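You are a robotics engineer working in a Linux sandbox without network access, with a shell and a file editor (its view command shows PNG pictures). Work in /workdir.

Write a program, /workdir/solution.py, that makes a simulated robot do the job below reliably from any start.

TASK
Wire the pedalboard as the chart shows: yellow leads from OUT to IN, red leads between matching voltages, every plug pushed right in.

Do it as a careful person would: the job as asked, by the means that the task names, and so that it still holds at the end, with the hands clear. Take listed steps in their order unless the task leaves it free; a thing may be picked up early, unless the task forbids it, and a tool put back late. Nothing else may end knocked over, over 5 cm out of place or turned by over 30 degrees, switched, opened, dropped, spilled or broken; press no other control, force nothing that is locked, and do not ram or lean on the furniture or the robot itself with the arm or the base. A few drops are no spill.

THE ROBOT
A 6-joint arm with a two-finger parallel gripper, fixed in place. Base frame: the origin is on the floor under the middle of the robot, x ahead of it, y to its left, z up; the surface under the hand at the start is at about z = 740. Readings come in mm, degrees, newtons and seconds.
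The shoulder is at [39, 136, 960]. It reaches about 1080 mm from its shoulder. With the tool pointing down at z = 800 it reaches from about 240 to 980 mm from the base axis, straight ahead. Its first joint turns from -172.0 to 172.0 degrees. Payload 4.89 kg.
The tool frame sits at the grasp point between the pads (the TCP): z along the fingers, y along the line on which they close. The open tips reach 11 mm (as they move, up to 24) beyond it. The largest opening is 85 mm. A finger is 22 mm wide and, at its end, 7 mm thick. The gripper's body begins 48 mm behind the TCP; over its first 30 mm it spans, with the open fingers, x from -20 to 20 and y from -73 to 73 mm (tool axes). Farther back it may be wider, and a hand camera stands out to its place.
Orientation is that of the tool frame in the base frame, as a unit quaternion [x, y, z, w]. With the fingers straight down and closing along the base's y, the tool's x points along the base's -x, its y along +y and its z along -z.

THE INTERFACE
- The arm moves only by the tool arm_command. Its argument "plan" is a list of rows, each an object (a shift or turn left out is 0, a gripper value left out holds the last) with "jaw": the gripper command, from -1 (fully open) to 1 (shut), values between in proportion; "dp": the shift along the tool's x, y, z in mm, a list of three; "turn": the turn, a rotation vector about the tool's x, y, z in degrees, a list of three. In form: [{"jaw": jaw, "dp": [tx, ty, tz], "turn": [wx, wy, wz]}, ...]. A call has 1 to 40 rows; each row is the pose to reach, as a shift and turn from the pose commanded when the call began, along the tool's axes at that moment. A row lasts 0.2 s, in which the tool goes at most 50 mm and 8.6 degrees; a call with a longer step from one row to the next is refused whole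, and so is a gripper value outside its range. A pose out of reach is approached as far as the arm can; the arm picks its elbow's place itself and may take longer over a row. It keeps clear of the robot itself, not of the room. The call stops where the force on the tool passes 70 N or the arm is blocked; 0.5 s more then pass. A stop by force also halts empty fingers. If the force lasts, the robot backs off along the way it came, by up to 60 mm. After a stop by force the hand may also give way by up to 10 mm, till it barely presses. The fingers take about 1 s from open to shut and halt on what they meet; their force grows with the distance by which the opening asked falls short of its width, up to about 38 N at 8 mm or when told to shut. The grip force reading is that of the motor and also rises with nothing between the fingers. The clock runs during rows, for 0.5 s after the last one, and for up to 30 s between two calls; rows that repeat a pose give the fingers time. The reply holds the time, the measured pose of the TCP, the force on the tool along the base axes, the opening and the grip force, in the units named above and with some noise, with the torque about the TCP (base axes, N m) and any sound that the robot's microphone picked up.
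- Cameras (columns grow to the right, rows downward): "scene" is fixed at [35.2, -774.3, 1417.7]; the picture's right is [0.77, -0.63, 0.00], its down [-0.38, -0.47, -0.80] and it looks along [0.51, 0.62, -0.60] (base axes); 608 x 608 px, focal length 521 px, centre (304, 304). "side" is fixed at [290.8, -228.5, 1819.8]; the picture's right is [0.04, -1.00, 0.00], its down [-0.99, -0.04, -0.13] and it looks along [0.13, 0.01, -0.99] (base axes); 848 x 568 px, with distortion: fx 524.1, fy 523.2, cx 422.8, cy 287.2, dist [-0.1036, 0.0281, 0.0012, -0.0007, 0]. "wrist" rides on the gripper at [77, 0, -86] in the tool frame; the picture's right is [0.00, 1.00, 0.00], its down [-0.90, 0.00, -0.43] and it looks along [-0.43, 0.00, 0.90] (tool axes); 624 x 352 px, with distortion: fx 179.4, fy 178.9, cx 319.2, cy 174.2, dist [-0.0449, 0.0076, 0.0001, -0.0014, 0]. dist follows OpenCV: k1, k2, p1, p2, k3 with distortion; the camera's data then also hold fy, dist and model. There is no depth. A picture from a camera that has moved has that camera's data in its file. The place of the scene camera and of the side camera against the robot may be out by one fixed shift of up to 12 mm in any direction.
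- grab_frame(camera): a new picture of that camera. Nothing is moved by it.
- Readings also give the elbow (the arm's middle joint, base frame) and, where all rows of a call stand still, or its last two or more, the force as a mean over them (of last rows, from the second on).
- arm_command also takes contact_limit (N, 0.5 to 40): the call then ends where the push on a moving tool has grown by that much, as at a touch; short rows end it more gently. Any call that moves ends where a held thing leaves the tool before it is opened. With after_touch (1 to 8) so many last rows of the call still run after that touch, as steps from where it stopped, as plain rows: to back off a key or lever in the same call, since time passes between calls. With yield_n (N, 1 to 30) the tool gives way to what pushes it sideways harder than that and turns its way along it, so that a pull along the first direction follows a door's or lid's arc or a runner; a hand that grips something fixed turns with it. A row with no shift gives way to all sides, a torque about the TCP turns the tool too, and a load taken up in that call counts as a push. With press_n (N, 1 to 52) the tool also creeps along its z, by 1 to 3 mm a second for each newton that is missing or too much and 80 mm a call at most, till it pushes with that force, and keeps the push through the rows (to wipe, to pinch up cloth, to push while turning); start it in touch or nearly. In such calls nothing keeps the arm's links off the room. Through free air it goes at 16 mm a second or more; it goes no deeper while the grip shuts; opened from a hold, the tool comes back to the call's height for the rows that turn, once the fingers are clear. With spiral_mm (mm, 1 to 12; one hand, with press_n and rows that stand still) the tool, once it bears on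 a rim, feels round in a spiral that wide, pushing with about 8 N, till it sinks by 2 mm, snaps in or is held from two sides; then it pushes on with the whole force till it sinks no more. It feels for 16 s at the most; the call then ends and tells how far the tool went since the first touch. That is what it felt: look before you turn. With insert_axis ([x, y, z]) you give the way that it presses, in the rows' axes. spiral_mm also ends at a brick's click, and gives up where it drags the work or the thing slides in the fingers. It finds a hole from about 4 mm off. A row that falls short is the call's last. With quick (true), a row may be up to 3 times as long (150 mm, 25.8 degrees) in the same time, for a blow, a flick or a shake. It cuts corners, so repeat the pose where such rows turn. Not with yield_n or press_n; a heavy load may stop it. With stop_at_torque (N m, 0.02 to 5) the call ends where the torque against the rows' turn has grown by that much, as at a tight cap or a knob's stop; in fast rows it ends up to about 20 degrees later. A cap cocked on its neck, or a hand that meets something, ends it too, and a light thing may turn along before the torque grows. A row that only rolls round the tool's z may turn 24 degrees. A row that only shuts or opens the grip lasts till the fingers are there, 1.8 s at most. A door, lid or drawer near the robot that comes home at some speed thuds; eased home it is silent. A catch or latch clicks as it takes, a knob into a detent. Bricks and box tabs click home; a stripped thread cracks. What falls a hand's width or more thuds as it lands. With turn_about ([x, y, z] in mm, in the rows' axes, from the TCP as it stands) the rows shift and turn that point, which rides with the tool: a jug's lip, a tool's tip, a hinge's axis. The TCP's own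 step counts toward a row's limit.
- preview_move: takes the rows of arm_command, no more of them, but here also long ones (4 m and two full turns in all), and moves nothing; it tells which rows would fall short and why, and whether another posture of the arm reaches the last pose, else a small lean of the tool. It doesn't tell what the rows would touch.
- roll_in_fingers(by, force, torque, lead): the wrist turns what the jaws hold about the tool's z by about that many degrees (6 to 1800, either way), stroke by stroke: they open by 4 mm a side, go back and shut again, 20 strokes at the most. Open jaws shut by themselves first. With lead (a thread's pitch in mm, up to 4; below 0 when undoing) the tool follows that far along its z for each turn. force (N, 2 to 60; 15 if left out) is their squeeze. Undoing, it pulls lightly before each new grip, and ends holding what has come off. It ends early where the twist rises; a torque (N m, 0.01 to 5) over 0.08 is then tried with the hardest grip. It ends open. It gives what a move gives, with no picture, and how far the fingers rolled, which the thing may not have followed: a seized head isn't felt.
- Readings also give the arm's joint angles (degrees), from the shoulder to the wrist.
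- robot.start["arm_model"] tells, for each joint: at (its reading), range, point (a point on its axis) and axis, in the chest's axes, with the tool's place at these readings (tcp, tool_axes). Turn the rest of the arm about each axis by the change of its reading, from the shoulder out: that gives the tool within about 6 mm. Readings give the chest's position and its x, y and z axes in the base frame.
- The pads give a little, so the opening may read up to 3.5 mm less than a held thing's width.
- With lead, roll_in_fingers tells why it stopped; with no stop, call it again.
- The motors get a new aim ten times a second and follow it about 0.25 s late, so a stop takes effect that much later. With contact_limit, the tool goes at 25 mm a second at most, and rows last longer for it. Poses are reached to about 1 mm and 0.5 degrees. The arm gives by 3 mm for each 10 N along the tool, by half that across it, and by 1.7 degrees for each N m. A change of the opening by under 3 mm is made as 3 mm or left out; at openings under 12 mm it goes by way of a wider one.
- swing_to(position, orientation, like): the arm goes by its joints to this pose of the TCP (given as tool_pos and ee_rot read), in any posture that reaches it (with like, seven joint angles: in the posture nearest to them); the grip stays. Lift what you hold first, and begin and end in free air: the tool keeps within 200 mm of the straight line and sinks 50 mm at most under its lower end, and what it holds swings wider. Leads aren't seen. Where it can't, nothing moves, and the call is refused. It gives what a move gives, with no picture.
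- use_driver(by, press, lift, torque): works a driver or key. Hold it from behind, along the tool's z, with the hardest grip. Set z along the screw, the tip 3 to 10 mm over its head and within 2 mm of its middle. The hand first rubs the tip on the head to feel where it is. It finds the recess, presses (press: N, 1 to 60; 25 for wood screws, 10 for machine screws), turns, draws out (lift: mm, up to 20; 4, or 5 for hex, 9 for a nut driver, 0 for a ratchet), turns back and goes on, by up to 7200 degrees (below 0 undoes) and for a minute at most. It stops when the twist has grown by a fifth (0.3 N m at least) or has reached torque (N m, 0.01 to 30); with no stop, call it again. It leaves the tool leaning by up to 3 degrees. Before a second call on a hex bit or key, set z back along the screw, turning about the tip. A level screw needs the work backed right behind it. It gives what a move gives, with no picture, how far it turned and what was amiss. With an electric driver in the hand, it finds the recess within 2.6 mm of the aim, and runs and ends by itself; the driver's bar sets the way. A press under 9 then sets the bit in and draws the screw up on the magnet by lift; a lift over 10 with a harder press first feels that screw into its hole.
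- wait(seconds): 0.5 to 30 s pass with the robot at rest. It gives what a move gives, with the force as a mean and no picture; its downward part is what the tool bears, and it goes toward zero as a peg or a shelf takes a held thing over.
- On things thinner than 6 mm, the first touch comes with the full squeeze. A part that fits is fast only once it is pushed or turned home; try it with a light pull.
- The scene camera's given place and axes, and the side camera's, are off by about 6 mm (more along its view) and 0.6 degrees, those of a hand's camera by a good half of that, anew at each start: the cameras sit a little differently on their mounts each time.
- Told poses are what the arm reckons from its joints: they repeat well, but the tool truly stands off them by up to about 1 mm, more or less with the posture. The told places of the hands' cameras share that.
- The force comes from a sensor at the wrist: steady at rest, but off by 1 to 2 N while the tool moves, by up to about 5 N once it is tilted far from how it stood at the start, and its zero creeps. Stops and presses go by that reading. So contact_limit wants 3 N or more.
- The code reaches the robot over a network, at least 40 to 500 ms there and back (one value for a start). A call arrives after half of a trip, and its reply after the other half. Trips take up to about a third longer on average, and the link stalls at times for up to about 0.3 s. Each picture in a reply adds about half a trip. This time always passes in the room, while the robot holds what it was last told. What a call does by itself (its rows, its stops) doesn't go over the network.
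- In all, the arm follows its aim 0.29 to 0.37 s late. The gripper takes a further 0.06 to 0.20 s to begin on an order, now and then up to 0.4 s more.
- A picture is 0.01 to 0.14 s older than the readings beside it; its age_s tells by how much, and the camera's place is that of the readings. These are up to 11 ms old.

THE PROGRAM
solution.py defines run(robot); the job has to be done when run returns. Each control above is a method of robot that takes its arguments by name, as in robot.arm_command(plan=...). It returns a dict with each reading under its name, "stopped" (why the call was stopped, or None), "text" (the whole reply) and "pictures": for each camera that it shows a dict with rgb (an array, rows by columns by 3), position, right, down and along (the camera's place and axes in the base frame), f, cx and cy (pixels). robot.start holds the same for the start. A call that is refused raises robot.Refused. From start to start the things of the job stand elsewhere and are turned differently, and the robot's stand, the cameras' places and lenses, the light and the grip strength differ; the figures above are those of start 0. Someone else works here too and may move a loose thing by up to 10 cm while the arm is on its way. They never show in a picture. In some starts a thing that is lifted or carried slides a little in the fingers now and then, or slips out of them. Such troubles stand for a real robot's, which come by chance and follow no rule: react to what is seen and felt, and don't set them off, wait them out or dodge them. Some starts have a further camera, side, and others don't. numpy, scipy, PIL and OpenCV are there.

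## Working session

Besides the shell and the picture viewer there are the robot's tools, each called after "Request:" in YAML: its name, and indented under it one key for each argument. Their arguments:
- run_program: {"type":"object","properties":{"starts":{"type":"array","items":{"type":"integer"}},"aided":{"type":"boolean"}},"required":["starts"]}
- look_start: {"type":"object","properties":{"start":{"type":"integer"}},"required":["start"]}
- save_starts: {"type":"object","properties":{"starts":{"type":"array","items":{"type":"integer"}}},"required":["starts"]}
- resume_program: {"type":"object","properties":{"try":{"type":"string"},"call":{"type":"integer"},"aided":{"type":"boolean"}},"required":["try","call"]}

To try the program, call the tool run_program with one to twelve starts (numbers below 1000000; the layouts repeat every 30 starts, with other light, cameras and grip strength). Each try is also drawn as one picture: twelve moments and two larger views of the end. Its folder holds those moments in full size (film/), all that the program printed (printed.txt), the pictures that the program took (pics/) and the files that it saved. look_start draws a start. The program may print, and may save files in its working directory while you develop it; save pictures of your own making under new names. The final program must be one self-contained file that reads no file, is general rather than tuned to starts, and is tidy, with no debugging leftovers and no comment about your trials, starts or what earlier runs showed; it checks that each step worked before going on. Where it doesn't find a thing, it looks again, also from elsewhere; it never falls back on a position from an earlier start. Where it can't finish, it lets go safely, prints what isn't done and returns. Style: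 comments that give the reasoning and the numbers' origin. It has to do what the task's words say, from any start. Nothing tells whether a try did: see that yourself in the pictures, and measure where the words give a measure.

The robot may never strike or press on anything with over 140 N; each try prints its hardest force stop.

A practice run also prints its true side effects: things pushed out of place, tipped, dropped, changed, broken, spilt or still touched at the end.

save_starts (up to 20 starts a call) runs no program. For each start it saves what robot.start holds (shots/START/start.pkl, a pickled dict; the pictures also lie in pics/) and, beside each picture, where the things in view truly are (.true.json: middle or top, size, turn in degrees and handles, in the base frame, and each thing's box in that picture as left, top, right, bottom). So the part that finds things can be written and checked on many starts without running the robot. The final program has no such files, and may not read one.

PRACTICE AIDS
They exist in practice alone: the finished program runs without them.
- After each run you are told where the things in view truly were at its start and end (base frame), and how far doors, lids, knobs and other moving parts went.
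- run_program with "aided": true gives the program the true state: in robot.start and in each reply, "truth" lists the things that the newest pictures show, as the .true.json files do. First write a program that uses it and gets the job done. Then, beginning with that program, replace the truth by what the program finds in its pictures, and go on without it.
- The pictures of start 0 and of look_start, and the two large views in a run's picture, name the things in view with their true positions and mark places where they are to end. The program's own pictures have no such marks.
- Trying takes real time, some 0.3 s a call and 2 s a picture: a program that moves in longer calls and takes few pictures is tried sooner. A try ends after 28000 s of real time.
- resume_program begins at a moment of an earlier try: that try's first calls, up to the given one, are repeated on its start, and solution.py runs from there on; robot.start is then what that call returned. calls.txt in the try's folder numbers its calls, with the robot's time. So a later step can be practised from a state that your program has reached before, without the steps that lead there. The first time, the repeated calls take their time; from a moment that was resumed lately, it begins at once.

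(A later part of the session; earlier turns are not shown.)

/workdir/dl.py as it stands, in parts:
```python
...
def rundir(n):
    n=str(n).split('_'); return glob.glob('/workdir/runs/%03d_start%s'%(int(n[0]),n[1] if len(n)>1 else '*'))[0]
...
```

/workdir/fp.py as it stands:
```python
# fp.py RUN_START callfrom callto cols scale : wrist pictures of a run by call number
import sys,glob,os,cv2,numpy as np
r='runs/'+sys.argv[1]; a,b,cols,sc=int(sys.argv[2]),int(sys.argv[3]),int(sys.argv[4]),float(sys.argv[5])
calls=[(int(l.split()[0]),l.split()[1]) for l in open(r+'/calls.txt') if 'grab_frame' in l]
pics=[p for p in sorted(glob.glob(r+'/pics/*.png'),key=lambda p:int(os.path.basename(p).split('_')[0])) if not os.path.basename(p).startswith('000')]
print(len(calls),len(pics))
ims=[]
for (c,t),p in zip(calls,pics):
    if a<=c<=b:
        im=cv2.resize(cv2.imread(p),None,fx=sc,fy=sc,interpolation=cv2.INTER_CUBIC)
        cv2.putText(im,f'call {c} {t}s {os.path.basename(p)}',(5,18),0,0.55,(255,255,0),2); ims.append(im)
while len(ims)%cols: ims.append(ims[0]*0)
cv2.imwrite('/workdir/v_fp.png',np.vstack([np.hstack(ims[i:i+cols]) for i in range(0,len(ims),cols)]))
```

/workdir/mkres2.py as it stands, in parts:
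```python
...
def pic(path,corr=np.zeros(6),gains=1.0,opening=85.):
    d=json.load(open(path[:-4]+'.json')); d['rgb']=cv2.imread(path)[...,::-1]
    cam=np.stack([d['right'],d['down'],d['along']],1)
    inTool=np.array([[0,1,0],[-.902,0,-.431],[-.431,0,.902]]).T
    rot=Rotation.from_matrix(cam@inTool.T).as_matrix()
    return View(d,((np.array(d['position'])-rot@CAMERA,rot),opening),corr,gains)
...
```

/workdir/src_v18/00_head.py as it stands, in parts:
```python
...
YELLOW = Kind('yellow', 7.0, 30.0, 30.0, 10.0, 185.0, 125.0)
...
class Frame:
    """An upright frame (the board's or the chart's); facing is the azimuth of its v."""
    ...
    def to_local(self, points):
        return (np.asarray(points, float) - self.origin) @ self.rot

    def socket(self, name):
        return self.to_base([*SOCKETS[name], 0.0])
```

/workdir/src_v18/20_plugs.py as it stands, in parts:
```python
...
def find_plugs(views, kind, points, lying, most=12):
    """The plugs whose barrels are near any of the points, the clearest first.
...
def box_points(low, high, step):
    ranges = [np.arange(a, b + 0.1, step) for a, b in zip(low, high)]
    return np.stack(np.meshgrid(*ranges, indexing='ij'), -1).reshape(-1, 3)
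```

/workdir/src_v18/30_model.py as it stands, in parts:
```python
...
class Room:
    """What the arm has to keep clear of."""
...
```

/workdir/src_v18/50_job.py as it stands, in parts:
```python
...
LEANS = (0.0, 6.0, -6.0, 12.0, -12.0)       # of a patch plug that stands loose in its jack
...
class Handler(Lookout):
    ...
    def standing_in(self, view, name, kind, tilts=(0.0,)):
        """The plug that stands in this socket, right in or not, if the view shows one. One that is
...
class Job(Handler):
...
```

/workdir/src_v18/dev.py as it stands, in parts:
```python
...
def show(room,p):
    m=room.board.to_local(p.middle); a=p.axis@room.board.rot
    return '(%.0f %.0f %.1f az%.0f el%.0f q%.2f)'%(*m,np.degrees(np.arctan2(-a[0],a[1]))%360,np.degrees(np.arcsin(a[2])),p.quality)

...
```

Request:
run_program:
  starts: [1452,1453,1454,1455,1456,1457,1458,1459,1460,1461,1462,1479]

```text
start 1452: the program ran to its end; ended at 1220 s after 539 calls; force stops 0; side effects: none; picture: runs/064_start1452/film.png
truly, at the start (base frame, mm): yellow patch lead middle [537.0, -463.0, 744.0]; yellow patch plug middle [507.0, -386.0, 747.0], turned 26.0 degrees; yellow patch plug middle [549.0, -381.0, 747.0], turned 169.0 degrees; yellow patch lead middle [661.0, -593.0, 744.0]; yellow patch plug middle [618.0, -522.0, 747.0], turned 36.0 degrees; yellow patch plug middle [659.0, -510.0, 747.0], turned 179.0 degrees; yellow patch lead middle [763.0, -575.0, 744.0]; yellow patch plug middle [772.0, -492.0, 747.0], turned -1.0 degrees; yellow patch plug middle [811.0, -508.0, 747.0], turned 142.0 degrees; red power lead middle [508.0, 100.0, 742.0]; red power plug middle [500.0, 4.0, 746.0], turned 20.0 degrees; red power plug middle [541.0,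 10.0, 746.0], turned 168.0 degrees; red power lead middle [605.0, 161.0, 745.0]; red power plug middle [555.0, 82.0, 746.0], turned 163.0 degrees; red power plug middle [596.0, 63.0, 746.0], turned 165.0 degrees; red power lead middle [632.0, 156.0, 743.0]
truly, at the end (base frame, mm): yellow patch lead middle [711.0, -99.0, 891.0]; yellow patch plug middle [705.0, -123.0, 811.0], turned 11.0 degrees; yellow patch plug middle [705.0, -78.0, 811.0], turned 6.0 degrees; yellow patch lead middle [705.0, -310.0, 891.0]; yellow patch plug middle [702.0, -334.0, 811.0], turned 5.0 degrees; yellow patch plug middle [702.0, -289.0, 811.0], turned 3.0 degrees; yellow patch lead middle [707.0, -207.0, 892.0]; yellow patch plug middle [703.0, -229.0, 812.0], turned -6.0 degrees; yellow patch plug middle [704.0, -183.0, 811.0], turned -8.0 degrees; red power lead middle [731.0, -283.0, 854.0]; red power plug middle [701.0, -364.0, 819.0], turned 177.0 degrees; red power plug middle [779.0, -297.0, 819.0], turned -108.0 degrees; red power lead middle [763.0, -134.0, 866.0]; red power plug middle [780.0, -237.0, 819.0], turned -133.0 degrees; red power plug middle [705.0, -48.0, 819.0], turned -177.0 degrees; red power lead middle [739.0, -113.0, 876.0]
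All seven leads are plugged in.

start 1453: the program ran to its end; ended at 3459 s after 1129 calls; force stops 0; side effects: none; picture: runs/064_start1453/film.png
truly, at the start (base frame, mm): yellow patch lead middle [585.0, -593.0, 745.0]; yellow patch plug middle [531.0, -530.0, 747.0], turned 28.0 degrees; yellow patch plug middle [566.0, -513.0, 747.0], turned 2.0 degrees; yellow patch lead middle [633.0, -584.0, 747.0]; yellow patch plug middle [636.0, -502.0, 747.0], turned -17.0 degrees; yellow patch plug middle [676.0, -512.0, 747.0], turned -26.0 degrees; yellow patch lead middle [735.0, -584.0, 744.0]; yellow patch plug middle [721.0, -502.0, 747.0], turned 15.0 degrees; yellow patch plug middle [763.0, -505.0, 747.0], turned 158.0 degrees; red power lead middle [503.0, 212.0, 742.0]; red power plug middle [467.0, 122.0, 746.0], turned 3.0 degrees; red power plug middle [509.0, 115.0, 746.0], turned 157.0 degrees; red power lead middle [566.0, 171.0, 742.0]; red power plug middle [567.0, 74.0, 746.0], turned 25.0 degrees; red power plug middle [608.0, 84.0, 746.0], turned 179.0 degrees; red power lead middle [665.0, 188.0, 742.0]
truly, at the end (base frame, mm): yellow patch lead middle [654.0, -289.0, 888.0]; yellow patch plug middle [653.0, -271.0, 811.0], turned -176.0 degrees; yellow patch plug middle [655.0, -316.0, 811.0], turned -171.0 degrees; yellow patch lead middle [687.0, -191.0, 845.0]; yellow patch plug middle [647.0, -165.0, 811.0], turned -89.0 degrees; yellow patch plug middle [678.0, -248.0, 780.0], turned -26.0 degrees; yellow patch lead middle [646.0, -84.0, 891.0]; yellow patch plug middle [644.0, -105.0, 811.0], turned -9.0 degrees; yellow patch plug middle [641.0, -60.0, 811.0], turned -19.0 degrees; red power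 lead middle [671.0, -267.0, 870.0]; red power plug middle [657.0, -346.0, 819.0], turned -164.0 degrees; red power plug middle [730.0, -274.0, 819.0], turned -91.0 degrees; red power lead middle [701.0, -112.0, 874.0]; red power plug middle [727.0, -213.0, 819.0], turned -119.0 degrees; red power plug middle [640.0, -30.0, 819.0], turned -173.0 degrees; red power lead middle [700.0, -98.0, 833.0]
Setback with the lead between ECHO IN and TREMOLO OUT: the hanging plug did not drop into ECHO IN.
Setback with the lead between TREMOLO IN and DRIVE OUT: a move ended early (stopped in row 1: the force on the tool changed by as much as was asked; the commanded pose now lies on the row's line, as far along as the tool got).
Setback with the lead between TREMOLO IN and DRIVE OUT: there was no room to take the plug.
Setback with the lead between TREMOLO IN and DRIVE OUT: there was no room to take the plug.
Setback with the lead between TREMOLO IN and DRIVE OUT: there was no room to take the plug.
Setback with the lead between TREMOLO IN and DRIVE OUT: there was no room to take the plug.
Setback with the lead between TREMOLO IN and DRIVE OUT: there was no room to take the plug.
Setback with the lead between DRIVE IN and FUZZ OUT: the plug is not where it was.
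Setback with the lead between TREMOLO IN and DRIVE OUT: the free end of the lead in TREMOLO IN was not found.
Setback with the lead between TREMOLO IN and DRIVE OUT: the free end of the lead in TREMOLO IN was not found.
Setback with the lead between TREMOLO IN and DRIVE OUT: the free end of the lead in TREMOLO IN was not found.
Setback with the lead between TREMOLO IN and DRIVE OUT: the free end of the lead in TREMOLO IN was not found.
Setback with the lead between TREMOLO IN and DRIVE OUT: the free end of the lead in TREMOLO IN was not found.
Setback with the lead between TREMOLO IN and DRIVE OUT: the free end of the lead in TREMOLO IN was not found.
Setback with the lead between TREMOLO IN and DRIVE OUT: the free end of the lead in TREMOLO IN was not found.
Setback with the lead between TREMOLO IN and DRIVE OUT: the free end of the lead in TREMOLO IN was not found.
Setback with the lead between TREMOLO IN and DRIVE OUT: the free end of the lead in TREMOLO IN was not found.
Setback with the lead between TREMOLO IN and DRIVE OUT: the free end of the lead in TREMOLO IN was not found.
Setback with the lead between TREMOLO IN and DRIVE OUT: the free end of the lead in TREMOLO IN was not found.
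Setback with the lead between TREMOLO IN and DRIVE OUT: the free end of the lead in TREMOLO IN was not found.
Not done: the lead between TREMOLO IN and DRIVE OUT.

start 1454: the program ran to its end; ended at 1145 s after 510 calls; force stops 0; side effects: none; picture: runs/064_start1454/film.png
truly, at the start (base frame, mm): yellow patch lead middle [624.0, -540.0, 744.0]; yellow patch plug middle [601.0, -460.0, 747.0], turned 22.0 degrees; yellow patch plug middle [643.0, -459.0, 747.0], turned 165.0 degrees; yellow patch lead middle [713.0, -524.0, 744.0]; yellow patch plug middle [704.0, -442.0, 747.0], turned 12.0 degrees; yellow patch plug middle [745.0, -448.0, 747.0], turned 155.0 degrees; yellow patch lead middle [802.0, -522.0, 744.0]; yellow patch plug middle [825.0, -442.0, 747.0], turned -11.0 degrees; yellow patch plug middle [861.0, -464.0, 747.0], turned 132.0 degrees; red power lead middle [637.0, 216.0, 742.0]; red power plug middle [589.0, 133.0, 746.0], turned -3.0 degrees; red power plug middle [628.0, 120.0, 746.0], turned 152.0 degrees; red power lead middle [713.0, 269.0, 744.0]; red power plug middle [679.0, 181.0, 747.0], turned -178.0 degrees; red power plug middle [696.0, 180.0, 746.0], turned 175.0 degrees; red power lead middle [745.0, 249.0, 745.0]
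truly, at the end (base frame, mm): yellow patch lead middle [781.0, -47.0, 890.0]; yellow patch plug middle [776.0, -69.0, 811.0], turned 3.0 degrees; yellow patch plug middle [781.0, -25.0, 811.0], turned -1.0 degrees; yellow patch lead middle [757.0, -143.0, 871.0]; yellow patch plug middle [763.0, -174.0, 811.0], turned 5.0 degrees; yellow patch plug middle [768.0, -129.0, 811.0], turned 0.0 degrees; yellow patch lead middle [753.0, -256.0, 885.0]; yellow patch plug middle [750.0, -279.0, 811.0], turned 3.0 degrees; yellow patch plug middle [755.0, -234.0, 811.0], turned 1.0 degrees; red power lead middle [825.0, -89.0, 877.0]; red power plug middle [838.0, -191.0, 819.0], turned -129.0 degrees; red power plug middle [785.0, 5.0, 819.0], turned 178.0 degrees; red power lead middle [794.0, -261.0, 903.0]; red power plug middle [831.0, -251.0, 819.0], turned -7.0 degrees; red power plug middle [746.0, -309.0, 819.0], turned -51.0 degrees; red power lead middle [799.0, -110.0, 853.0]
All seven leads are plugged in.

start 1455: the program ran to its end; ended at 1195 s after 524 calls; force stops 0; side effects: none; picture: runs/064_start1455/film.png
truly, at the start (base frame, mm): yellow patch lead middle [615.0, -585.0, 744.0]; yellow patch plug middle [572.0, -514.0, 747.0], turned 37.0 degrees; yellow patch plug middle [612.0, -502.0, 747.0], turned -180.0 degrees; yellow patch lead middle [715.0, -619.0, 744.0]; yellow patch plug middle [693.0, -538.0, 747.0], turned 20.0 degrees; yellow patch plug middle [735.0, -538.0, 747.0], turned 163.0 degrees; yellow patch lead middle [814.0, -611.0, 744.0]; yellow patch plug middle [801.0, -529.0, 747.0], turned 14.0 degrees; yellow patch plug middle [843.0, -533.0, 747.0], turned 157.0 degrees; red power lead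 middle [527.0, 160.0, 742.0]; red power plug middle [526.0, 64.0, 746.0], turned 23.0 degrees; red power plug middle [567.0, 72.0, 746.0], turned 178.0 degrees; red power lead middle [658.0, 207.0, 742.0]; red power plug middle [619.0, 119.0, 746.0], turned 1.0 degrees; red power plug middle [660.0, 111.0, 746.0], turned 155.0 degrees; red power lead middle [724.0, 173.0, 742.0]
truly, at the end (base frame, mm): yellow patch lead middle [715.0, -105.0, 891.0]; yellow patch plug middle [707.0, -130.0, 811.0], turned 10.0 degrees; yellow patch plug middle [706.0, -85.0, 811.0], turned 9.0 degrees; yellow patch lead middle [718.0, -320.0, 891.0]; yellow patch plug middle [715.0, -340.0, 811.0], turned -6.0 degrees; yellow patch plug middle [713.0, -295.0, 811.0], turned -11.0 degrees; yellow patch lead middle [714.0, -214.0, 891.0]; yellow patch plug middle [711.0, -235.0, 811.0], turned -5.0 degrees; yellow patch plug middle [709.0, -189.0, 811.0], turned -9.0 degrees; red power lead middle [741.0, -290.0, 847.0]; red power plug middle [716.0, -371.0, 819.0], turned -178.0 degrees; red power plug middle [790.0, -300.0, 820.0], turned -89.0 degrees; red power lead middle [759.0, -142.0, 878.0]; red power plug middle [788.0, -240.0, 820.0], turned -129.0 degrees; red power plug middle [704.0, -55.0, 819.0], turned -174.0 degrees; red power lead middle [744.0, -129.0, 889.0]
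All seven leads are plugged in.

start 1456: the program ran to its end; ended at 1116 s after 459 calls; force stops 0; side effects: none; picture: runs/064_start1456/film.png
truly, at the start (base frame, mm): yellow patch lead middle [604.0, -448.0, 744.0]; yellow patch plug middle [553.0, -383.0, 747.0], turned 43.0 degrees; yellow patch plug middle [592.0, -366.0, 747.0], turned -174.0 degrees; yellow patch lead middle [711.0, -460.0, 744.0]; yellow patch plug middle [679.0, -383.0, 747.0], turned 29.0 degrees; yellow patch plug middle [720.0, -377.0, 747.0], turned 172.0 degrees; yellow patch lead middle [833.0, -449.0, 744.0]; yellow patch plug middle [776.0, -389.0, 747.0], turned 49.0 degrees; yellow patch plug middle [813.0, -368.0, 747.0], turned -168.0 degrees; red power lead middle [649.0, 385.0, 742.0]; red power plug middle [646.0, 288.0, 746.0], turned 17.0 degrees; red power plug middle [688.0, 297.0, 746.0], turned 175.0 degrees; red power lead middle [657.0, 301.0, 743.0]; red power plug middle [635.0, 210.0, 746.0], turned 1.0 degrees; red power plug middle [676.0, 205.0, 746.0], turned 168.0 degrees; red power lead middle [803.0, 220.0, 742.0]
truly, at the end (base frame, mm): yellow patch lead middle [680.0, 43.0, 891.0]; yellow patch plug middle [672.0, 22.0, 811.0], turned -10.0 degrees; yellow patch plug middle [675.0, 67.0, 811.0], turned -12.0 degrees; yellow patch lead middle [670.0, -60.0, 891.0]; yellow patch plug middle [665.0, -83.0, 811.0], turned 5.0 degrees; yellow patch plug middle [668.0, -37.0, 811.0], turned 2.0 degrees; yellow patch lead middle [656.0, -164.0, 885.0]; yellow patch plug middle [657.0, -188.0, 811.0], turned 7.0 degrees; yellow patch plug middle [660.0, -143.0, 811.0], turned 2.0 degrees; red power lead middle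 [692.0, -142.0, 881.0]; red power plug middle [656.0, -218.0, 819.0], turned 175.0 degrees; red power plug middle [737.0, -156.0, 819.0], turned -99.0 degrees; red power lead middle [722.0, 4.0, 874.0]; red power plug middle [741.0, -95.0, 819.0], turned -134.0 degrees; red power plug middle [677.0, 97.0, 819.0], turned -178.0 degrees; red power lead middle [737.0, 19.0, 835.0]
All seven leads are plugged in.

start 1457: the program ran to its end; ended at 1032 s after 473 calls; force stops 0; side effects: none; picture: runs/064_start1457/film.png
truly, at the start (base frame, mm): yellow patch lead middle [633.0, -549.0, 744.0]; yellow patch plug middle [606.0, -470.0, 747.0], turned 24.0 degrees; yellow patch plug middle [648.0, -467.0, 747.0], turned 167.0 degrees; yellow patch lead middle [720.0, -514.0, 744.0]; yellow patch plug middle [693.0, -436.0, 747.0], turned 25.0 degrees; yellow patch plug middle [735.0, -433.0, 747.0], turned 168.0 degrees; yellow patch lead middle [810.0, -520.0, 744.0]; yellow patch plug middle [780.0, -443.0, 747.0], turned 26.0 degrees; yellow patch plug middle [821.0, -438.0, 747.0], turned 169.0 degrees; red power lead middle [550.0, 250.0, 742.0]; red power plug middle [512.0, 161.0, 746.0], turned 2.0 degrees; red power plug middle [554.0, 153.0, 746.0], turned 156.0 degrees; red power lead middle [617.0, 256.0, 742.0]; red power plug middle [614.0, 159.0, 746.0], turned 23.0 degrees; red power plug middle [655.0, 167.0, 746.0], turned 177.0 degrees; red power lead middle [846.0, 93.0, 742.0]
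truly, at the end (base frame, mm): yellow patch lead middle [652.0, -46.0, 891.0]; yellow patch plug middle [650.0, -70.0, 811.0], turned 18.0 degrees; yellow patch plug middle [646.0, -25.0, 811.0], turned 15.0 degrees; yellow patch lead middle [661.0, -152.0, 892.0]; yellow patch plug middle [659.0, -176.0, 811.0], turned 19.0 degrees; yellow patch plug middle [655.0, -130.0, 812.0], turned 13.0 degrees; yellow patch lead middle [671.0, -256.0, 891.0]; yellow patch plug middle [669.0, -280.0, 811.0], turned 18.0 degrees; yellow patch plug middle [665.0, -235.0, 811.0], turned 13.0 degrees; red power lead middle [693.0, -226.0, 864.0]; red power plug middle [672.0, -310.0, 819.0], turned 177.0 degrees; red power plug middle [742.0, -236.0, 819.0], turned -92.0 degrees; red power lead middle [712.0, -63.0, 836.0]; red power plug middle [653.0, -100.0, 819.0], turned 141.0 degrees; red power plug middle [731.0, -116.0, 820.0], turned -98.0 degrees; red power lead middle [695.0, -113.0, 847.0]
Setback with the lead between 9V and FUZZ DC: something is in the way.
All seven leads are plugged in.

start 1458: the program ran to its end; ended at 1147 s after 549 calls; force stops 0; side effects: none; picture: runs/064_start1458/film.png
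truly, at the start (base frame, mm): yellow patch lead middle [556.0, -460.0, 744.0]; yellow patch plug middle [580.0, -381.0, 747.0], turned -23.0 degrees; yellow patch plug middle [616.0, -403.0, 747.0], turned 131.0 degrees; yellow patch lead middle [774.0, -485.0, 744.0]; yellow patch plug middle [720.0, -422.0, 747.0], turned 46.0 degrees; yellow patch plug middle [758.0, -403.0, 747.0], turned -171.0 degrees; yellow patch lead middle [887.0, -490.0, 744.0]; yellow patch plug middle [866.0, -410.0, 747.0], turned 20.0 degrees; yellow patch plug middle [908.0, -410.0, 747.0], turned 163.0 degrees; red power lead middle [619.0, 288.0, 742.0]; red power plug middle [572.0, 203.0, 746.0], turned -5.0 degrees; red power plug middle [612.0, 191.0, 746.0], turned 150.0 degrees; red power lead middle [708.0, 278.0, 742.0]; red power plug middle [670.0, 189.0, 746.0], turned 2.0 degrees; red power plug middle [712.0, 182.0, 746.0], turned 156.0 degrees; red power lead middle [785.0, 310.0, 742.0]
truly, at the end (base frame, mm): yellow patch lead middle [734.0, 15.0, 891.0]; yellow patch plug middle [731.0, -6.0, 811.0], turned -5.0 degrees; yellow patch plug middle [729.0, 39.0, 811.0], turned -8.0 degrees; yellow patch lead middle [735.0, -86.0, 887.0]; yellow patch plug middle [736.0, -112.0, 811.0], turned 17.0 degrees; yellow patch plug middle [734.0, -66.0, 811.0], turned 11.0 degrees; yellow patch lead middle [741.0, -194.0, 887.0]; yellow patch plug middle [742.0, -217.0, 811.0], turned -4.0 degrees; yellow patch plug middle [739.0, -172.0, 811.0], turned -6.0 degrees; red power lead middle [775.0, -169.0, 884.0]; red power plug middle [744.0, -247.0, 819.0], turned 177.0 degrees; red power plug middle [817.0, -175.0, 819.0], turned -91.0 degrees; red power lead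 middle [788.0, 6.0, 859.0]; red power plug middle [732.0, -36.0, 820.0], turned 134.0 degrees; red power plug middle [811.0, -55.0, 819.0], turned -91.0 degrees; red power lead middle [763.0, -38.0, 853.0]
All seven leads are plugged in.

start 1459: the program ran to its end; ended at 1325 s after 500 calls; force stops 0; side effects: none; picture: runs/064_start1459/film.png
truly, at the start (base frame, mm): yellow patch lead middle [549.0, -404.0, 744.0]; yellow patch plug middle [507.0, -333.0, 747.0], turned 36.0 degrees; yellow patch plug middle [547.0, -321.0, 747.0], turned 179.0 degrees; yellow patch lead middle [661.0, -371.0, 744.0]; yellow patch plug middle [631.0, -294.0, 747.0], turned 26.0 degrees; yellow patch plug middle [673.0, -289.0, 747.0], turned 169.0 degrees; yellow patch lead middle [775.0, -285.0, 744.0]; yellow patch plug middle [767.0, -203.0, 747.0], turned 11.0 degrees; yellow patch plug middle [808.0, -209.0, 747.0], turned 154.0 degrees; red power lead middle [477.0, 403.0, 742.0]; red power plug middle [466.0, 307.0, 746.0], turned 18.0 degrees; red power plug middle [507.0, 311.0, 746.0], turned 172.0 degrees; red power lead middle [584.0, 388.0, 742.0]; red power plug middle [575.0, 292.0, 746.0], turned 19.0 degrees; red power plug middle [616.0, 297.0, 746.0], turned 173.0 degrees; red power lead middle [656.0, 398.0, 742.0]
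truly, at the end (base frame, mm): yellow patch lead middle [586.0, 108.0, 863.0]; yellow patch plug middle [601.0, 92.0, 811.0], turned 14.0 degrees; yellow patch plug middle [598.0, 137.0, 811.0], turned 9.0 degrees; yellow patch lead middle [610.0, 10.0, 891.0]; yellow patch plug middle [607.0, -14.0, 811.0], turned 13.0 degrees; yellow patch plug middle [604.0, 32.0, 811.0], turned 9.0 degrees; yellow patch lead middle [616.0, -95.0, 891.0]; yellow patch plug middle [614.0, -119.0, 811.0], turned 18.0 degrees; yellow patch plug middle [611.0, -74.0, 811.0], turned 12.0 degrees; red power lead middle [641.0, -64.0, 848.0]; red power plug middle [615.0, -149.0, 819.0], turned -160.0 degrees; red power plug middle [688.0, -76.0, 820.0], turned -104.0 degrees; red power lead middle [655.0, 83.0, 875.0]; red power plug middle [684.0, -16.0, 819.0], turned -127.0 degrees; red power plug middle [596.0, 166.0, 819.0], turned -169.0 degrees; red power lead middle [664.0, 97.0, 834.0]
All seven leads are plugged in.

start 1460: the program ran to its end; ended at 1116 s after 428 calls; force stops 0; side effects: none; picture: runs/064_start1460/film.png
truly, at the start (base frame, mm): yellow patch lead middle [523.0, -471.0, 744.0]; yellow patch plug middle [503.0, -391.0, 747.0], turned 19.0 degrees; yellow patch plug middle [546.0, -391.0, 747.0], turned 162.0 degrees; yellow patch lead middle [677.0, -502.0, 744.0]; yellow patch plug middle [652.0, -423.0, 747.0], turned 23.0 degrees; yellow patch plug middle [694.0, -421.0, 747.0], turned 166.0 degrees; yellow patch lead middle [753.0, -507.0, 744.0]; yellow patch plug middle [748.0, -424.0, 747.0], turned 9.0 degrees; yellow patch plug middle [789.0, -432.0, 747.0], turned 152.0 degrees; red power lead middle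 [456.0, 304.0, 742.0]; red power plug middle [496.0, 216.0, 746.0], turned -145.0 degrees; red power plug middle [530.0, 242.0, 746.0], turned -145.0 degrees; red power lead middle [615.0, 271.0, 742.0]; red power plug middle [587.0, 179.0, 746.0], turned 8.0 degrees; red power plug middle [628.0, 176.0, 746.0], turned 162.0 degrees; red power lead middle [695.0, 293.0, 742.0]
truly, at the end (base frame, mm): yellow patch lead middle [570.0, -1.0, 860.0]; yellow patch plug middle [596.0, -19.0, 811.0], turned 3.0 degrees; yellow patch plug middle [588.0, 25.0, 811.0], turned -1.0 degrees; yellow patch lead middle [615.0, -99.0, 891.0]; yellow patch plug middle [615.0, -124.0, 811.0], turned 19.0 degrees; yellow patch plug middle [607.0, -78.0, 811.0], turned 17.0 degrees; yellow patch lead middle [634.0, -204.0, 891.0]; yellow patch plug middle [634.0, -227.0, 811.0], turned 20.0 degrees; yellow patch plug middle [626.0, -183.0, 811.0], turned 16.0 degrees; red power lead middle [653.0, -172.0, 853.0]; red power plug middle [640.0, -256.0, 819.0], turned -178.0 degrees; red power plug middle [703.0, -176.0, 819.0], turned -92.0 degrees; red power lead middle [656.0, -3.0, 869.0]; red power plug middle [602.0, -49.0, 819.0], turned 144.0 degrees; red power plug middle [682.0, -58.0, 819.0], turned -83.0 degrees; red power lead middle [631.0, -46.0, 859.0]
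All seven leads are plugged in.

start 1461: the program ran to its end; ended at 976 s after 448 calls; force stops 0; side effects: none; picture: runs/064_start1461/film.png
truly, at the start (base frame, mm): yellow patch lead middle [538.0, -431.0, 744.0]; yellow patch plug middle [482.0, -369.0, 747.0], turned 47.0 degrees; yellow patch plug middle [520.0, -350.0, 747.0], turned -170.0 degrees; yellow patch lead middle [632.0, -438.0, 744.0]; yellow patch plug middle [581.0, -373.0, 747.0], turned 43.0 degrees; yellow patch plug middle [620.0, -356.0, 747.0], turned -174.0 degrees; yellow patch lead middle [721.0, -440.0, 744.0]; yellow patch plug middle [703.0, -359.0, 747.0], turned 18.0 degrees; yellow patch plug middle [745.0, -360.0, 747.0], turned 161.0 degrees; red power lead middle [444.0, 370.0, 742.0]; red power plug middle [442.0, 274.0, 746.0], turned 23.0 degrees; red power plug middle [483.0, 282.0, 746.0], turned 178.0 degrees; red power lead middle [540.0, 352.0, 742.0]; red power plug middle [520.0, 258.0, 746.0], turned 13.0 degrees; red power plug middle [562.0, 258.0, 746.0], turned 167.0 degrees; red power lead middle [615.0, 364.0, 742.0]
truly, at the end (base frame, mm): yellow patch lead middle [583.0, -50.0, 890.0]; yellow patch plug middle [577.0, -73.0, 811.0], turned -14.0 degrees; yellow patch plug middle [584.0, -27.0, 811.0], turned -16.0 degrees; yellow patch lead middle [599.0, 55.0, 891.0]; yellow patch plug middle [593.0, 32.0, 811.0], turned 1.0 degrees; yellow patch plug middle [600.0, 76.0, 811.0], turned -2.0 degrees; yellow patch lead middle [566.0, -154.0, 890.0]; yellow patch plug middle [561.0, -176.0, 811.0], turned 4.0 degrees; yellow patch plug middle [568.0, -132.0, 811.0], turned -2.0 degrees; red power lead middle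 [598.0, -133.0, 846.0]; red power plug middle [556.0, -206.0, 819.0], turned 164.0 degrees; red power plug middle [643.0, -151.0, 819.0], turned -111.0 degrees; red power lead middle [594.0, 8.0, 849.0]; red power plug middle [652.0, -91.0, 819.0], turned -101.0 degrees; red power plug middle [605.0, 106.0, 819.0], turned -17.0 degrees; red power lead middle [655.0, 23.0, 834.0]
All seven leads are plugged in.

start 1462: the program ran to its end; ended at 1028 s after 465 calls; force stops 0; side effects: none; picture: runs/064_start1462/film.png
truly, at the start (base frame, mm): yellow patch lead middle [450.0, -420.0, 744.0]; yellow patch plug middle [474.0, -341.0, 747.0], turned -12.0 degrees; yellow patch plug middle [510.0, -363.0, 747.0], turned 132.0 degrees; yellow patch lead middle [568.0, -424.0, 744.0]; yellow patch plug middle [569.0, -341.0, 747.0], turned 4.0 degrees; yellow patch plug middle [610.0, -352.0, 747.0], turned 147.0 degrees; yellow patch lead middle [701.0, -460.0, 744.0]; yellow patch plug middle [684.0, -379.0, 747.0], turned 17.0 degrees; yellow patch plug middle [726.0, -381.0, 747.0], turned 160.0 degrees; red power lead middle [443.0, 330.0, 742.0]; red power plug middle [429.0, 235.0, 746.0], turned 16.0 degrees; red power plug middle [471.0, 238.0, 746.0], turned 171.0 degrees; red power lead middle [578.0, 313.0, 742.0]; red power plug middle [524.0, 233.0, 746.0], turned -10.0 degrees; red power plug middle [563.0, 218.0, 746.0], turned 144.0 degrees; red power lead middle [653.0, 304.0, 742.0]
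truly, at the end (base frame, mm): yellow patch lead middle [599.0, 48.0, 891.0]; yellow patch plug middle [595.0, 26.0, 811.0], turned -7.0 degrees; yellow patch plug middle [594.0, 71.0, 811.0], turned -14.0 degrees; yellow patch lead middle [601.0, -55.0, 891.0]; yellow patch plug middle [597.0, -80.0, 812.0], turned 10.0 degrees; yellow patch plug middle [596.0, -34.0, 811.0], turned 6.0 degrees; yellow patch lead middle [596.0, -158.0, 883.0]; yellow patch plug middle [600.0, -185.0, 811.0], turned 13.0 degrees; yellow patch plug middle [599.0, -139.0, 811.0], turned 8.0 degrees; red power lead middle [629.0, -137.0, 878.0]; red power plug middle [600.0, -215.0, 820.0], turned -179.0 degrees; red power plug middle [676.0, -145.0, 820.0], turned -96.0 degrees; red power lead middle [652.0, 16.0, 869.0]; red power plug middle [675.0, -85.0, 819.0], turned -130.0 degrees; red power plug middle [593.0, 101.0, 819.0], turned -166.0 degrees; red power lead middle [653.0, 31.0, 835.0]
All seven leads are plugged in.

start 1479: the program ran to its end; ended at 1065 s after 461 calls; force stops 0; side effects: none; picture: runs/064_start1479/film.png
truly, at the start (base frame, mm): yellow patch lead middle [422.0, -536.0, 744.0]; yellow patch plug middle [439.0, -455.0, 747.0], turned -6.0 degrees; yellow patch plug middle [477.0, -473.0, 747.0], turned 137.0 degrees; yellow patch lead middle [600.0, -528.0, 744.0]; yellow patch plug middle [591.0, -445.0, 747.0], turned 12.0 degrees; yellow patch plug middle [633.0, -451.0, 747.0], turned 155.0 degrees; yellow patch lead middle [705.0, -516.0, 744.0]; yellow patch plug middle [696.0, -434.0, 747.0], turned 12.0 degrees; yellow patch plug middle [737.0, -440.0, 747.0], turned 155.0 degrees; red power lead middle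 [421.0, 162.0, 742.0]; red power plug middle [427.0, 66.0, 746.0], turned 28.0 degrees; red power plug middle [467.0, 78.0, 746.0], turned -177.0 degrees; red power lead middle [570.0, 229.0, 743.0]; red power plug middle [517.0, 146.0, 746.0], turned 159.0 degrees; red power plug middle [556.0, 135.0, 746.0], turned 159.0 degrees; red power lead middle [620.0, 225.0, 743.0]
truly, at the end (base frame, mm): yellow patch lead middle [634.0, -146.0, 891.0]; yellow patch plug middle [630.0, -168.0, 811.0], turned -8.0 degrees; yellow patch plug middle [631.0, -122.0, 811.0], turned -11.0 degrees; yellow patch lead middle [636.0, -39.0, 891.0]; yellow patch plug middle [632.0, -62.0, 811.0], turned 10.0 degrees; yellow patch plug middle [632.0, -17.0, 811.0], turned 5.0 degrees; yellow patch lead middle [631.0, -250.0, 891.0]; yellow patch plug middle [628.0, -273.0, 811.0], turned 14.0 degrees; yellow patch plug middle [629.0, -228.0, 811.0], turned 8.0 degrees; red power lead middle [657.0, -223.0, 853.0]; red power plug middle [628.0, -303.0, 819.0], turned 169.0 degrees; red power plug middle [706.0, -236.0, 819.0], turned -100.0 degrees; red power lead middle [685.0, -76.0, 872.0]; red power plug middle [707.0, -176.0, 820.0], turned -131.0 degrees; red power plug middle [633.0, 13.0, 819.0], turned -173.0 degrees; red power lead middle [694.0, -56.0, 863.0]
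All seven leads are plugged in.
```

```bash
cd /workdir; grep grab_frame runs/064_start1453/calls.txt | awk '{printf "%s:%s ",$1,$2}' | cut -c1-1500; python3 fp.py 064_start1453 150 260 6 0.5
```

```text
2:3.3 4:6.9 6:10.8 8:14.8 10:21.0 12:27.0 14:33.2 19:46.3 21:50.7 23:55.2 25:59.7 27:64.3 29:66.9 31:72.0 34:78.3 36:82.7 38:85.2 40:90.5 43:96.9 45:99.4 47:104.7 50:111.2 52:113.7 54:119.1 57:125.5 59:128.1 61:133.2 64:139.7 66:143.9 68:146.5 70:151.7 73:158.1 75:162.6 77:167.0 79:171.5 81:174.1 83:179.4 86:185.7 88:188.2 90:193.6 98:220.0 100:224.5 102:228.3 104:230.9 106:233.4 108:236.5 110:239.8 112:244.2 122:269.1 124:271.9 126:274.7 128:277.7 130:282.5 132:288.1 137:301.2 139:305.5 141:309.9 143:312.4 145:317.2 153:328.2 156:332.3 167:350.6 170:355.9 185:379.1 188:386.1 190:388.7 192:392.4 194:397.4 197:408.9 203:426.6 205:431.1 207:435.6 209:439.9 211:442.4 213:449.2 221:460.4 224:464.6 235:482.7 238:488.0 240:492.3 242:495.6 244:498.4 246:503.6 248:510.5 258:529.0 260:532.6 262:535.9 264:538.9 266:542.6 268:546.6 270:549.7 272:553.8 274:558.7 276:563.3 278:568.0 280:571.3 282:576.4 284:581.0 286:584.5 288:588.1 290:593.4 292:597.8 294:602.6 296:606.3 298:611.3 300:615.8 302:619.2 304:621.6 306:624.6 308:631.1 310:636.6 312:641.0 314:644.3 316:646.6 318:648.9 320:652.3 322:656.2 324:660.9 335:701.5 337:703.9 339:706.3 341:709.2 343:714.6 345:720.1 350:758.4 352:762.7 354:765.2 356:770.0 370:790.9 373:796.4 386:816.5 389:824.9 391:828.0 393:832.3 395:837.6 401:870.3 407:878.1 410:881.8 419:896.5 422:906.1 424:911.5 426:916.8 437:962.3 443:970.4 446:974.4 455:989.5 459:1008.4 461:1012.5 463:1018.1 469:1049.8 479:1064.8 483:1080.5 485:1085.5 487:1090.8 501:1142.1 510:1155
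367 367
```

View /workdir/v_fp.png

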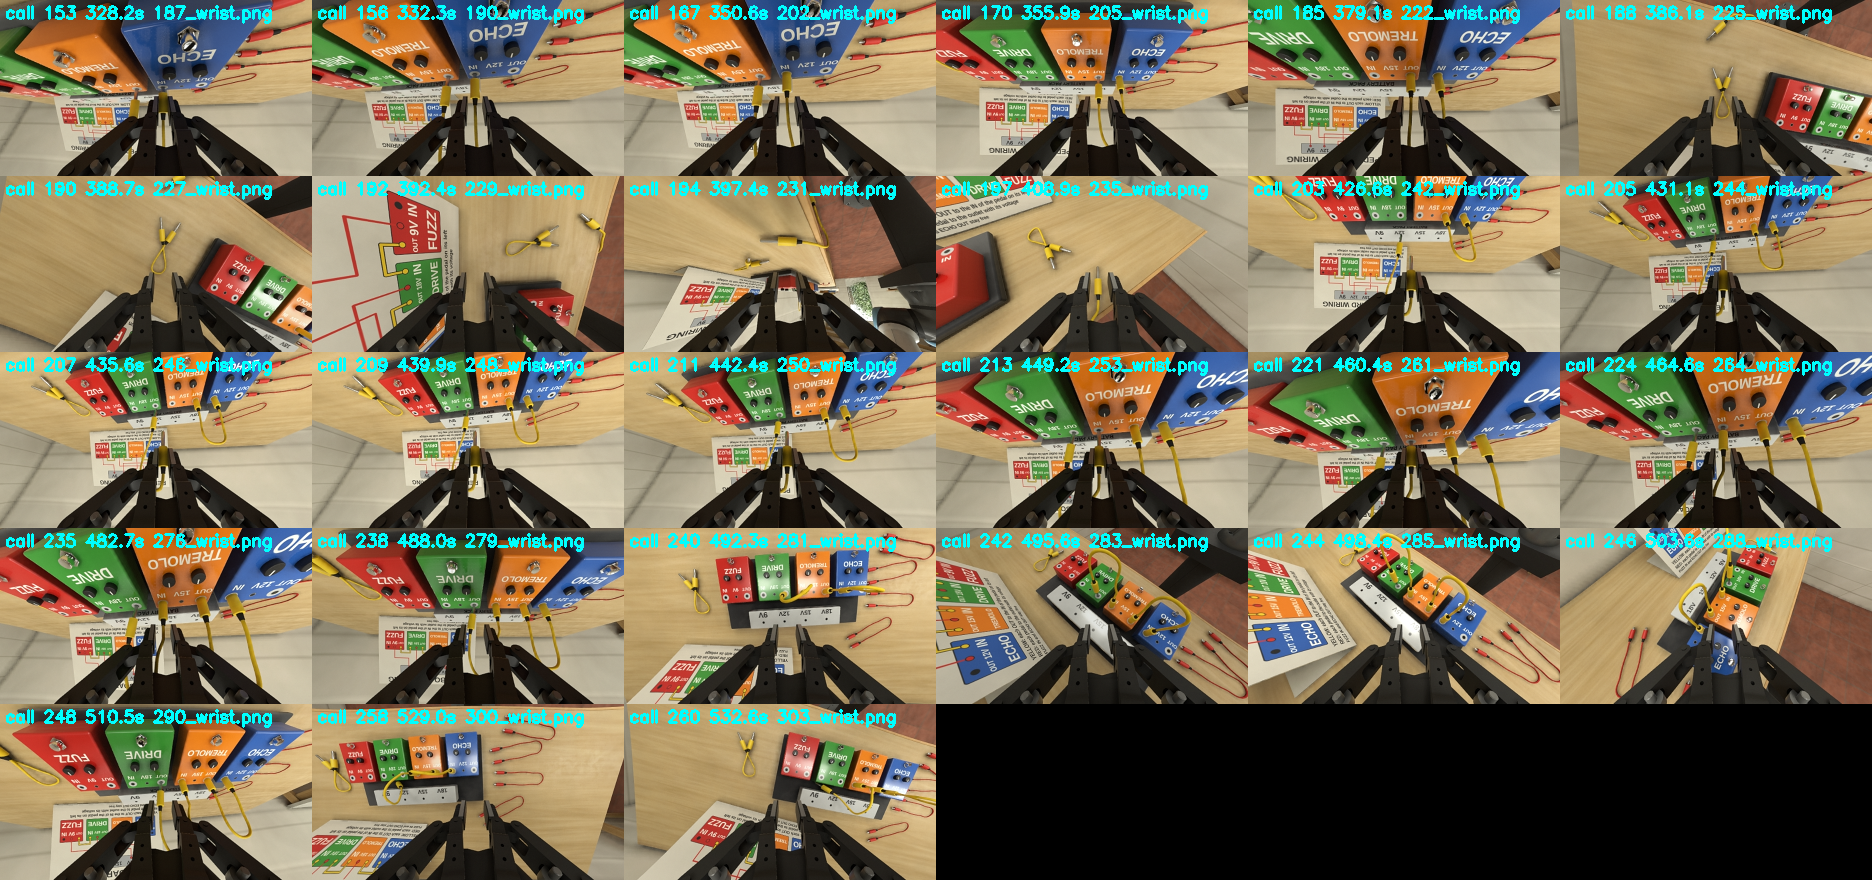

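```bash
cd /workdir && python3 - <<'E'
import cv2,numpy as np
ims=[]
for n in (253,261,264,276,279,290,283,285,300):
    im=cv2.imread(f'runs/064_start1453/pics/{n}_wrist.png')
    im=im[40:290,150:450] if n not in (283,285,300) else im[20:270,100:400]
    im=cv2.resize(im,None,fx=2,fy=2,interpolation=cv2.INTER_CUBIC); cv2.putText(im,str(n),(5,22),0,0.8,(255,255,0),2); ims.append(im)
cv2.imwrite('v/a.jpg',np.vstack([np.hstack(ims[i:i+3]) for i in (0,3,6)]),[1,88])
E
sed -n 236,260p runs/064_start1453/calls.txt | tr '\n' ';'
cat > t73.py <<'E'
import sys; sys.argv=['x','64_1453']
exec(open('mkres2.py').read().split("S=[]")[0])
room=Room(b,Frame(co,cf))
for nm in ('ECHO IN','TREMOLO OUT','TREMOLO IN'): room.seated[nm]=YELLOW
def P_(n,o=26.): return pic(rundir(r)+'/pics/%d_wrist.png'%n,corr,g,o)
j=Job.__new__(Job); j.room=room
for n,o in ((253,14.),(264,22.),(276,22.),(279,26.),(290,26.)):
    print(n, j.standing_in(P_(n,o),'DRIVE OUT',YELLOW,LEANS) is not None, j.standing_in(P_(n,o),'DRIVE OUT',YELLOW,LEANS+(18,-18,24,-24,30,-30)) is not None)
vs=[P_(281),P_(283),P_(285),P_(288)]
pts=b.socket('DRIVE OUT')+box_points((-60,-60,0),(60,60,70),3.)
print(b.to_local(b.socket('DRIVE OUT')))
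for vv in (vs[:2],vs[2:],vs[2:]+[P_(290)]):
    for p in find_plugs(vv,YELLOW,pts,False,3): print(show(room,p),'tip',b.to_local(p.tip).round(1))
    print()
E
python3 t73.py
```

```text
236 485.9 s arm_command;237 487.7 s arm_command;238 488.0 s grab_frame;239 492.0 s arm_command;240 492.3 s grab_frame;241 495.3 s arm_command;242 495.6 s grab_frame;243 498.1 s arm_command;244 498.4 s grab_frame;245 503.3 s arm_command;246 503.6 s grab_frame;247 510.3 s arm_command;248 510.5 s grab_frame;249 512.2 s arm_command;250 514.0 s arm_command;251 515.8 s arm_command;252 517.3 s arm_command;253 518.7 s arm_command;254 520.5 s arm_command;255 523.6 s arm_command;256 525.2 s arm_command;257 528.7 s arm_command;258 529.0 s grab_frame;259 532.3 s arm_command;260 532.6 s grab_frame;STANDING DRIVE OUT -6 -26.375 0.4 0.89 
STANDING DRIVE OUT -6 -26.375 0.4 0.89 
253 True True
STANDING DRIVE OUT -6 -26.125 0.3 0.88 
STANDING DRIVE OUT -6 -26.125 0.3 0.88 
264 True True
STANDING DRIVE OUT -6 -26.375 0.4 0.87 
STANDING DRIVE OUT -6 -26.375 0.4 0.87 
276 True True
STANDING DRIVE OUT -6 -26.875 -0.2 0.83 
STANDING DRIVE OUT -6 -26.875 -0.2 0.83 
279 False False
STANDING DRIVE OUT -6 -27.375 0.7 0.76 
STANDING DRIVE OUT -6 -27.375 0.7 0.76 
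290 False False
[ 2.28000000e+01 -1.21693109e-14  0.00000000e+00]

(23 7 42.9 az245 el2 q0.58) tip [ 64.1 -11.8  44.7]

(28 4 36.6 az134 el-81 q0.78) tip [22.3 -0.8 -7.8]
```

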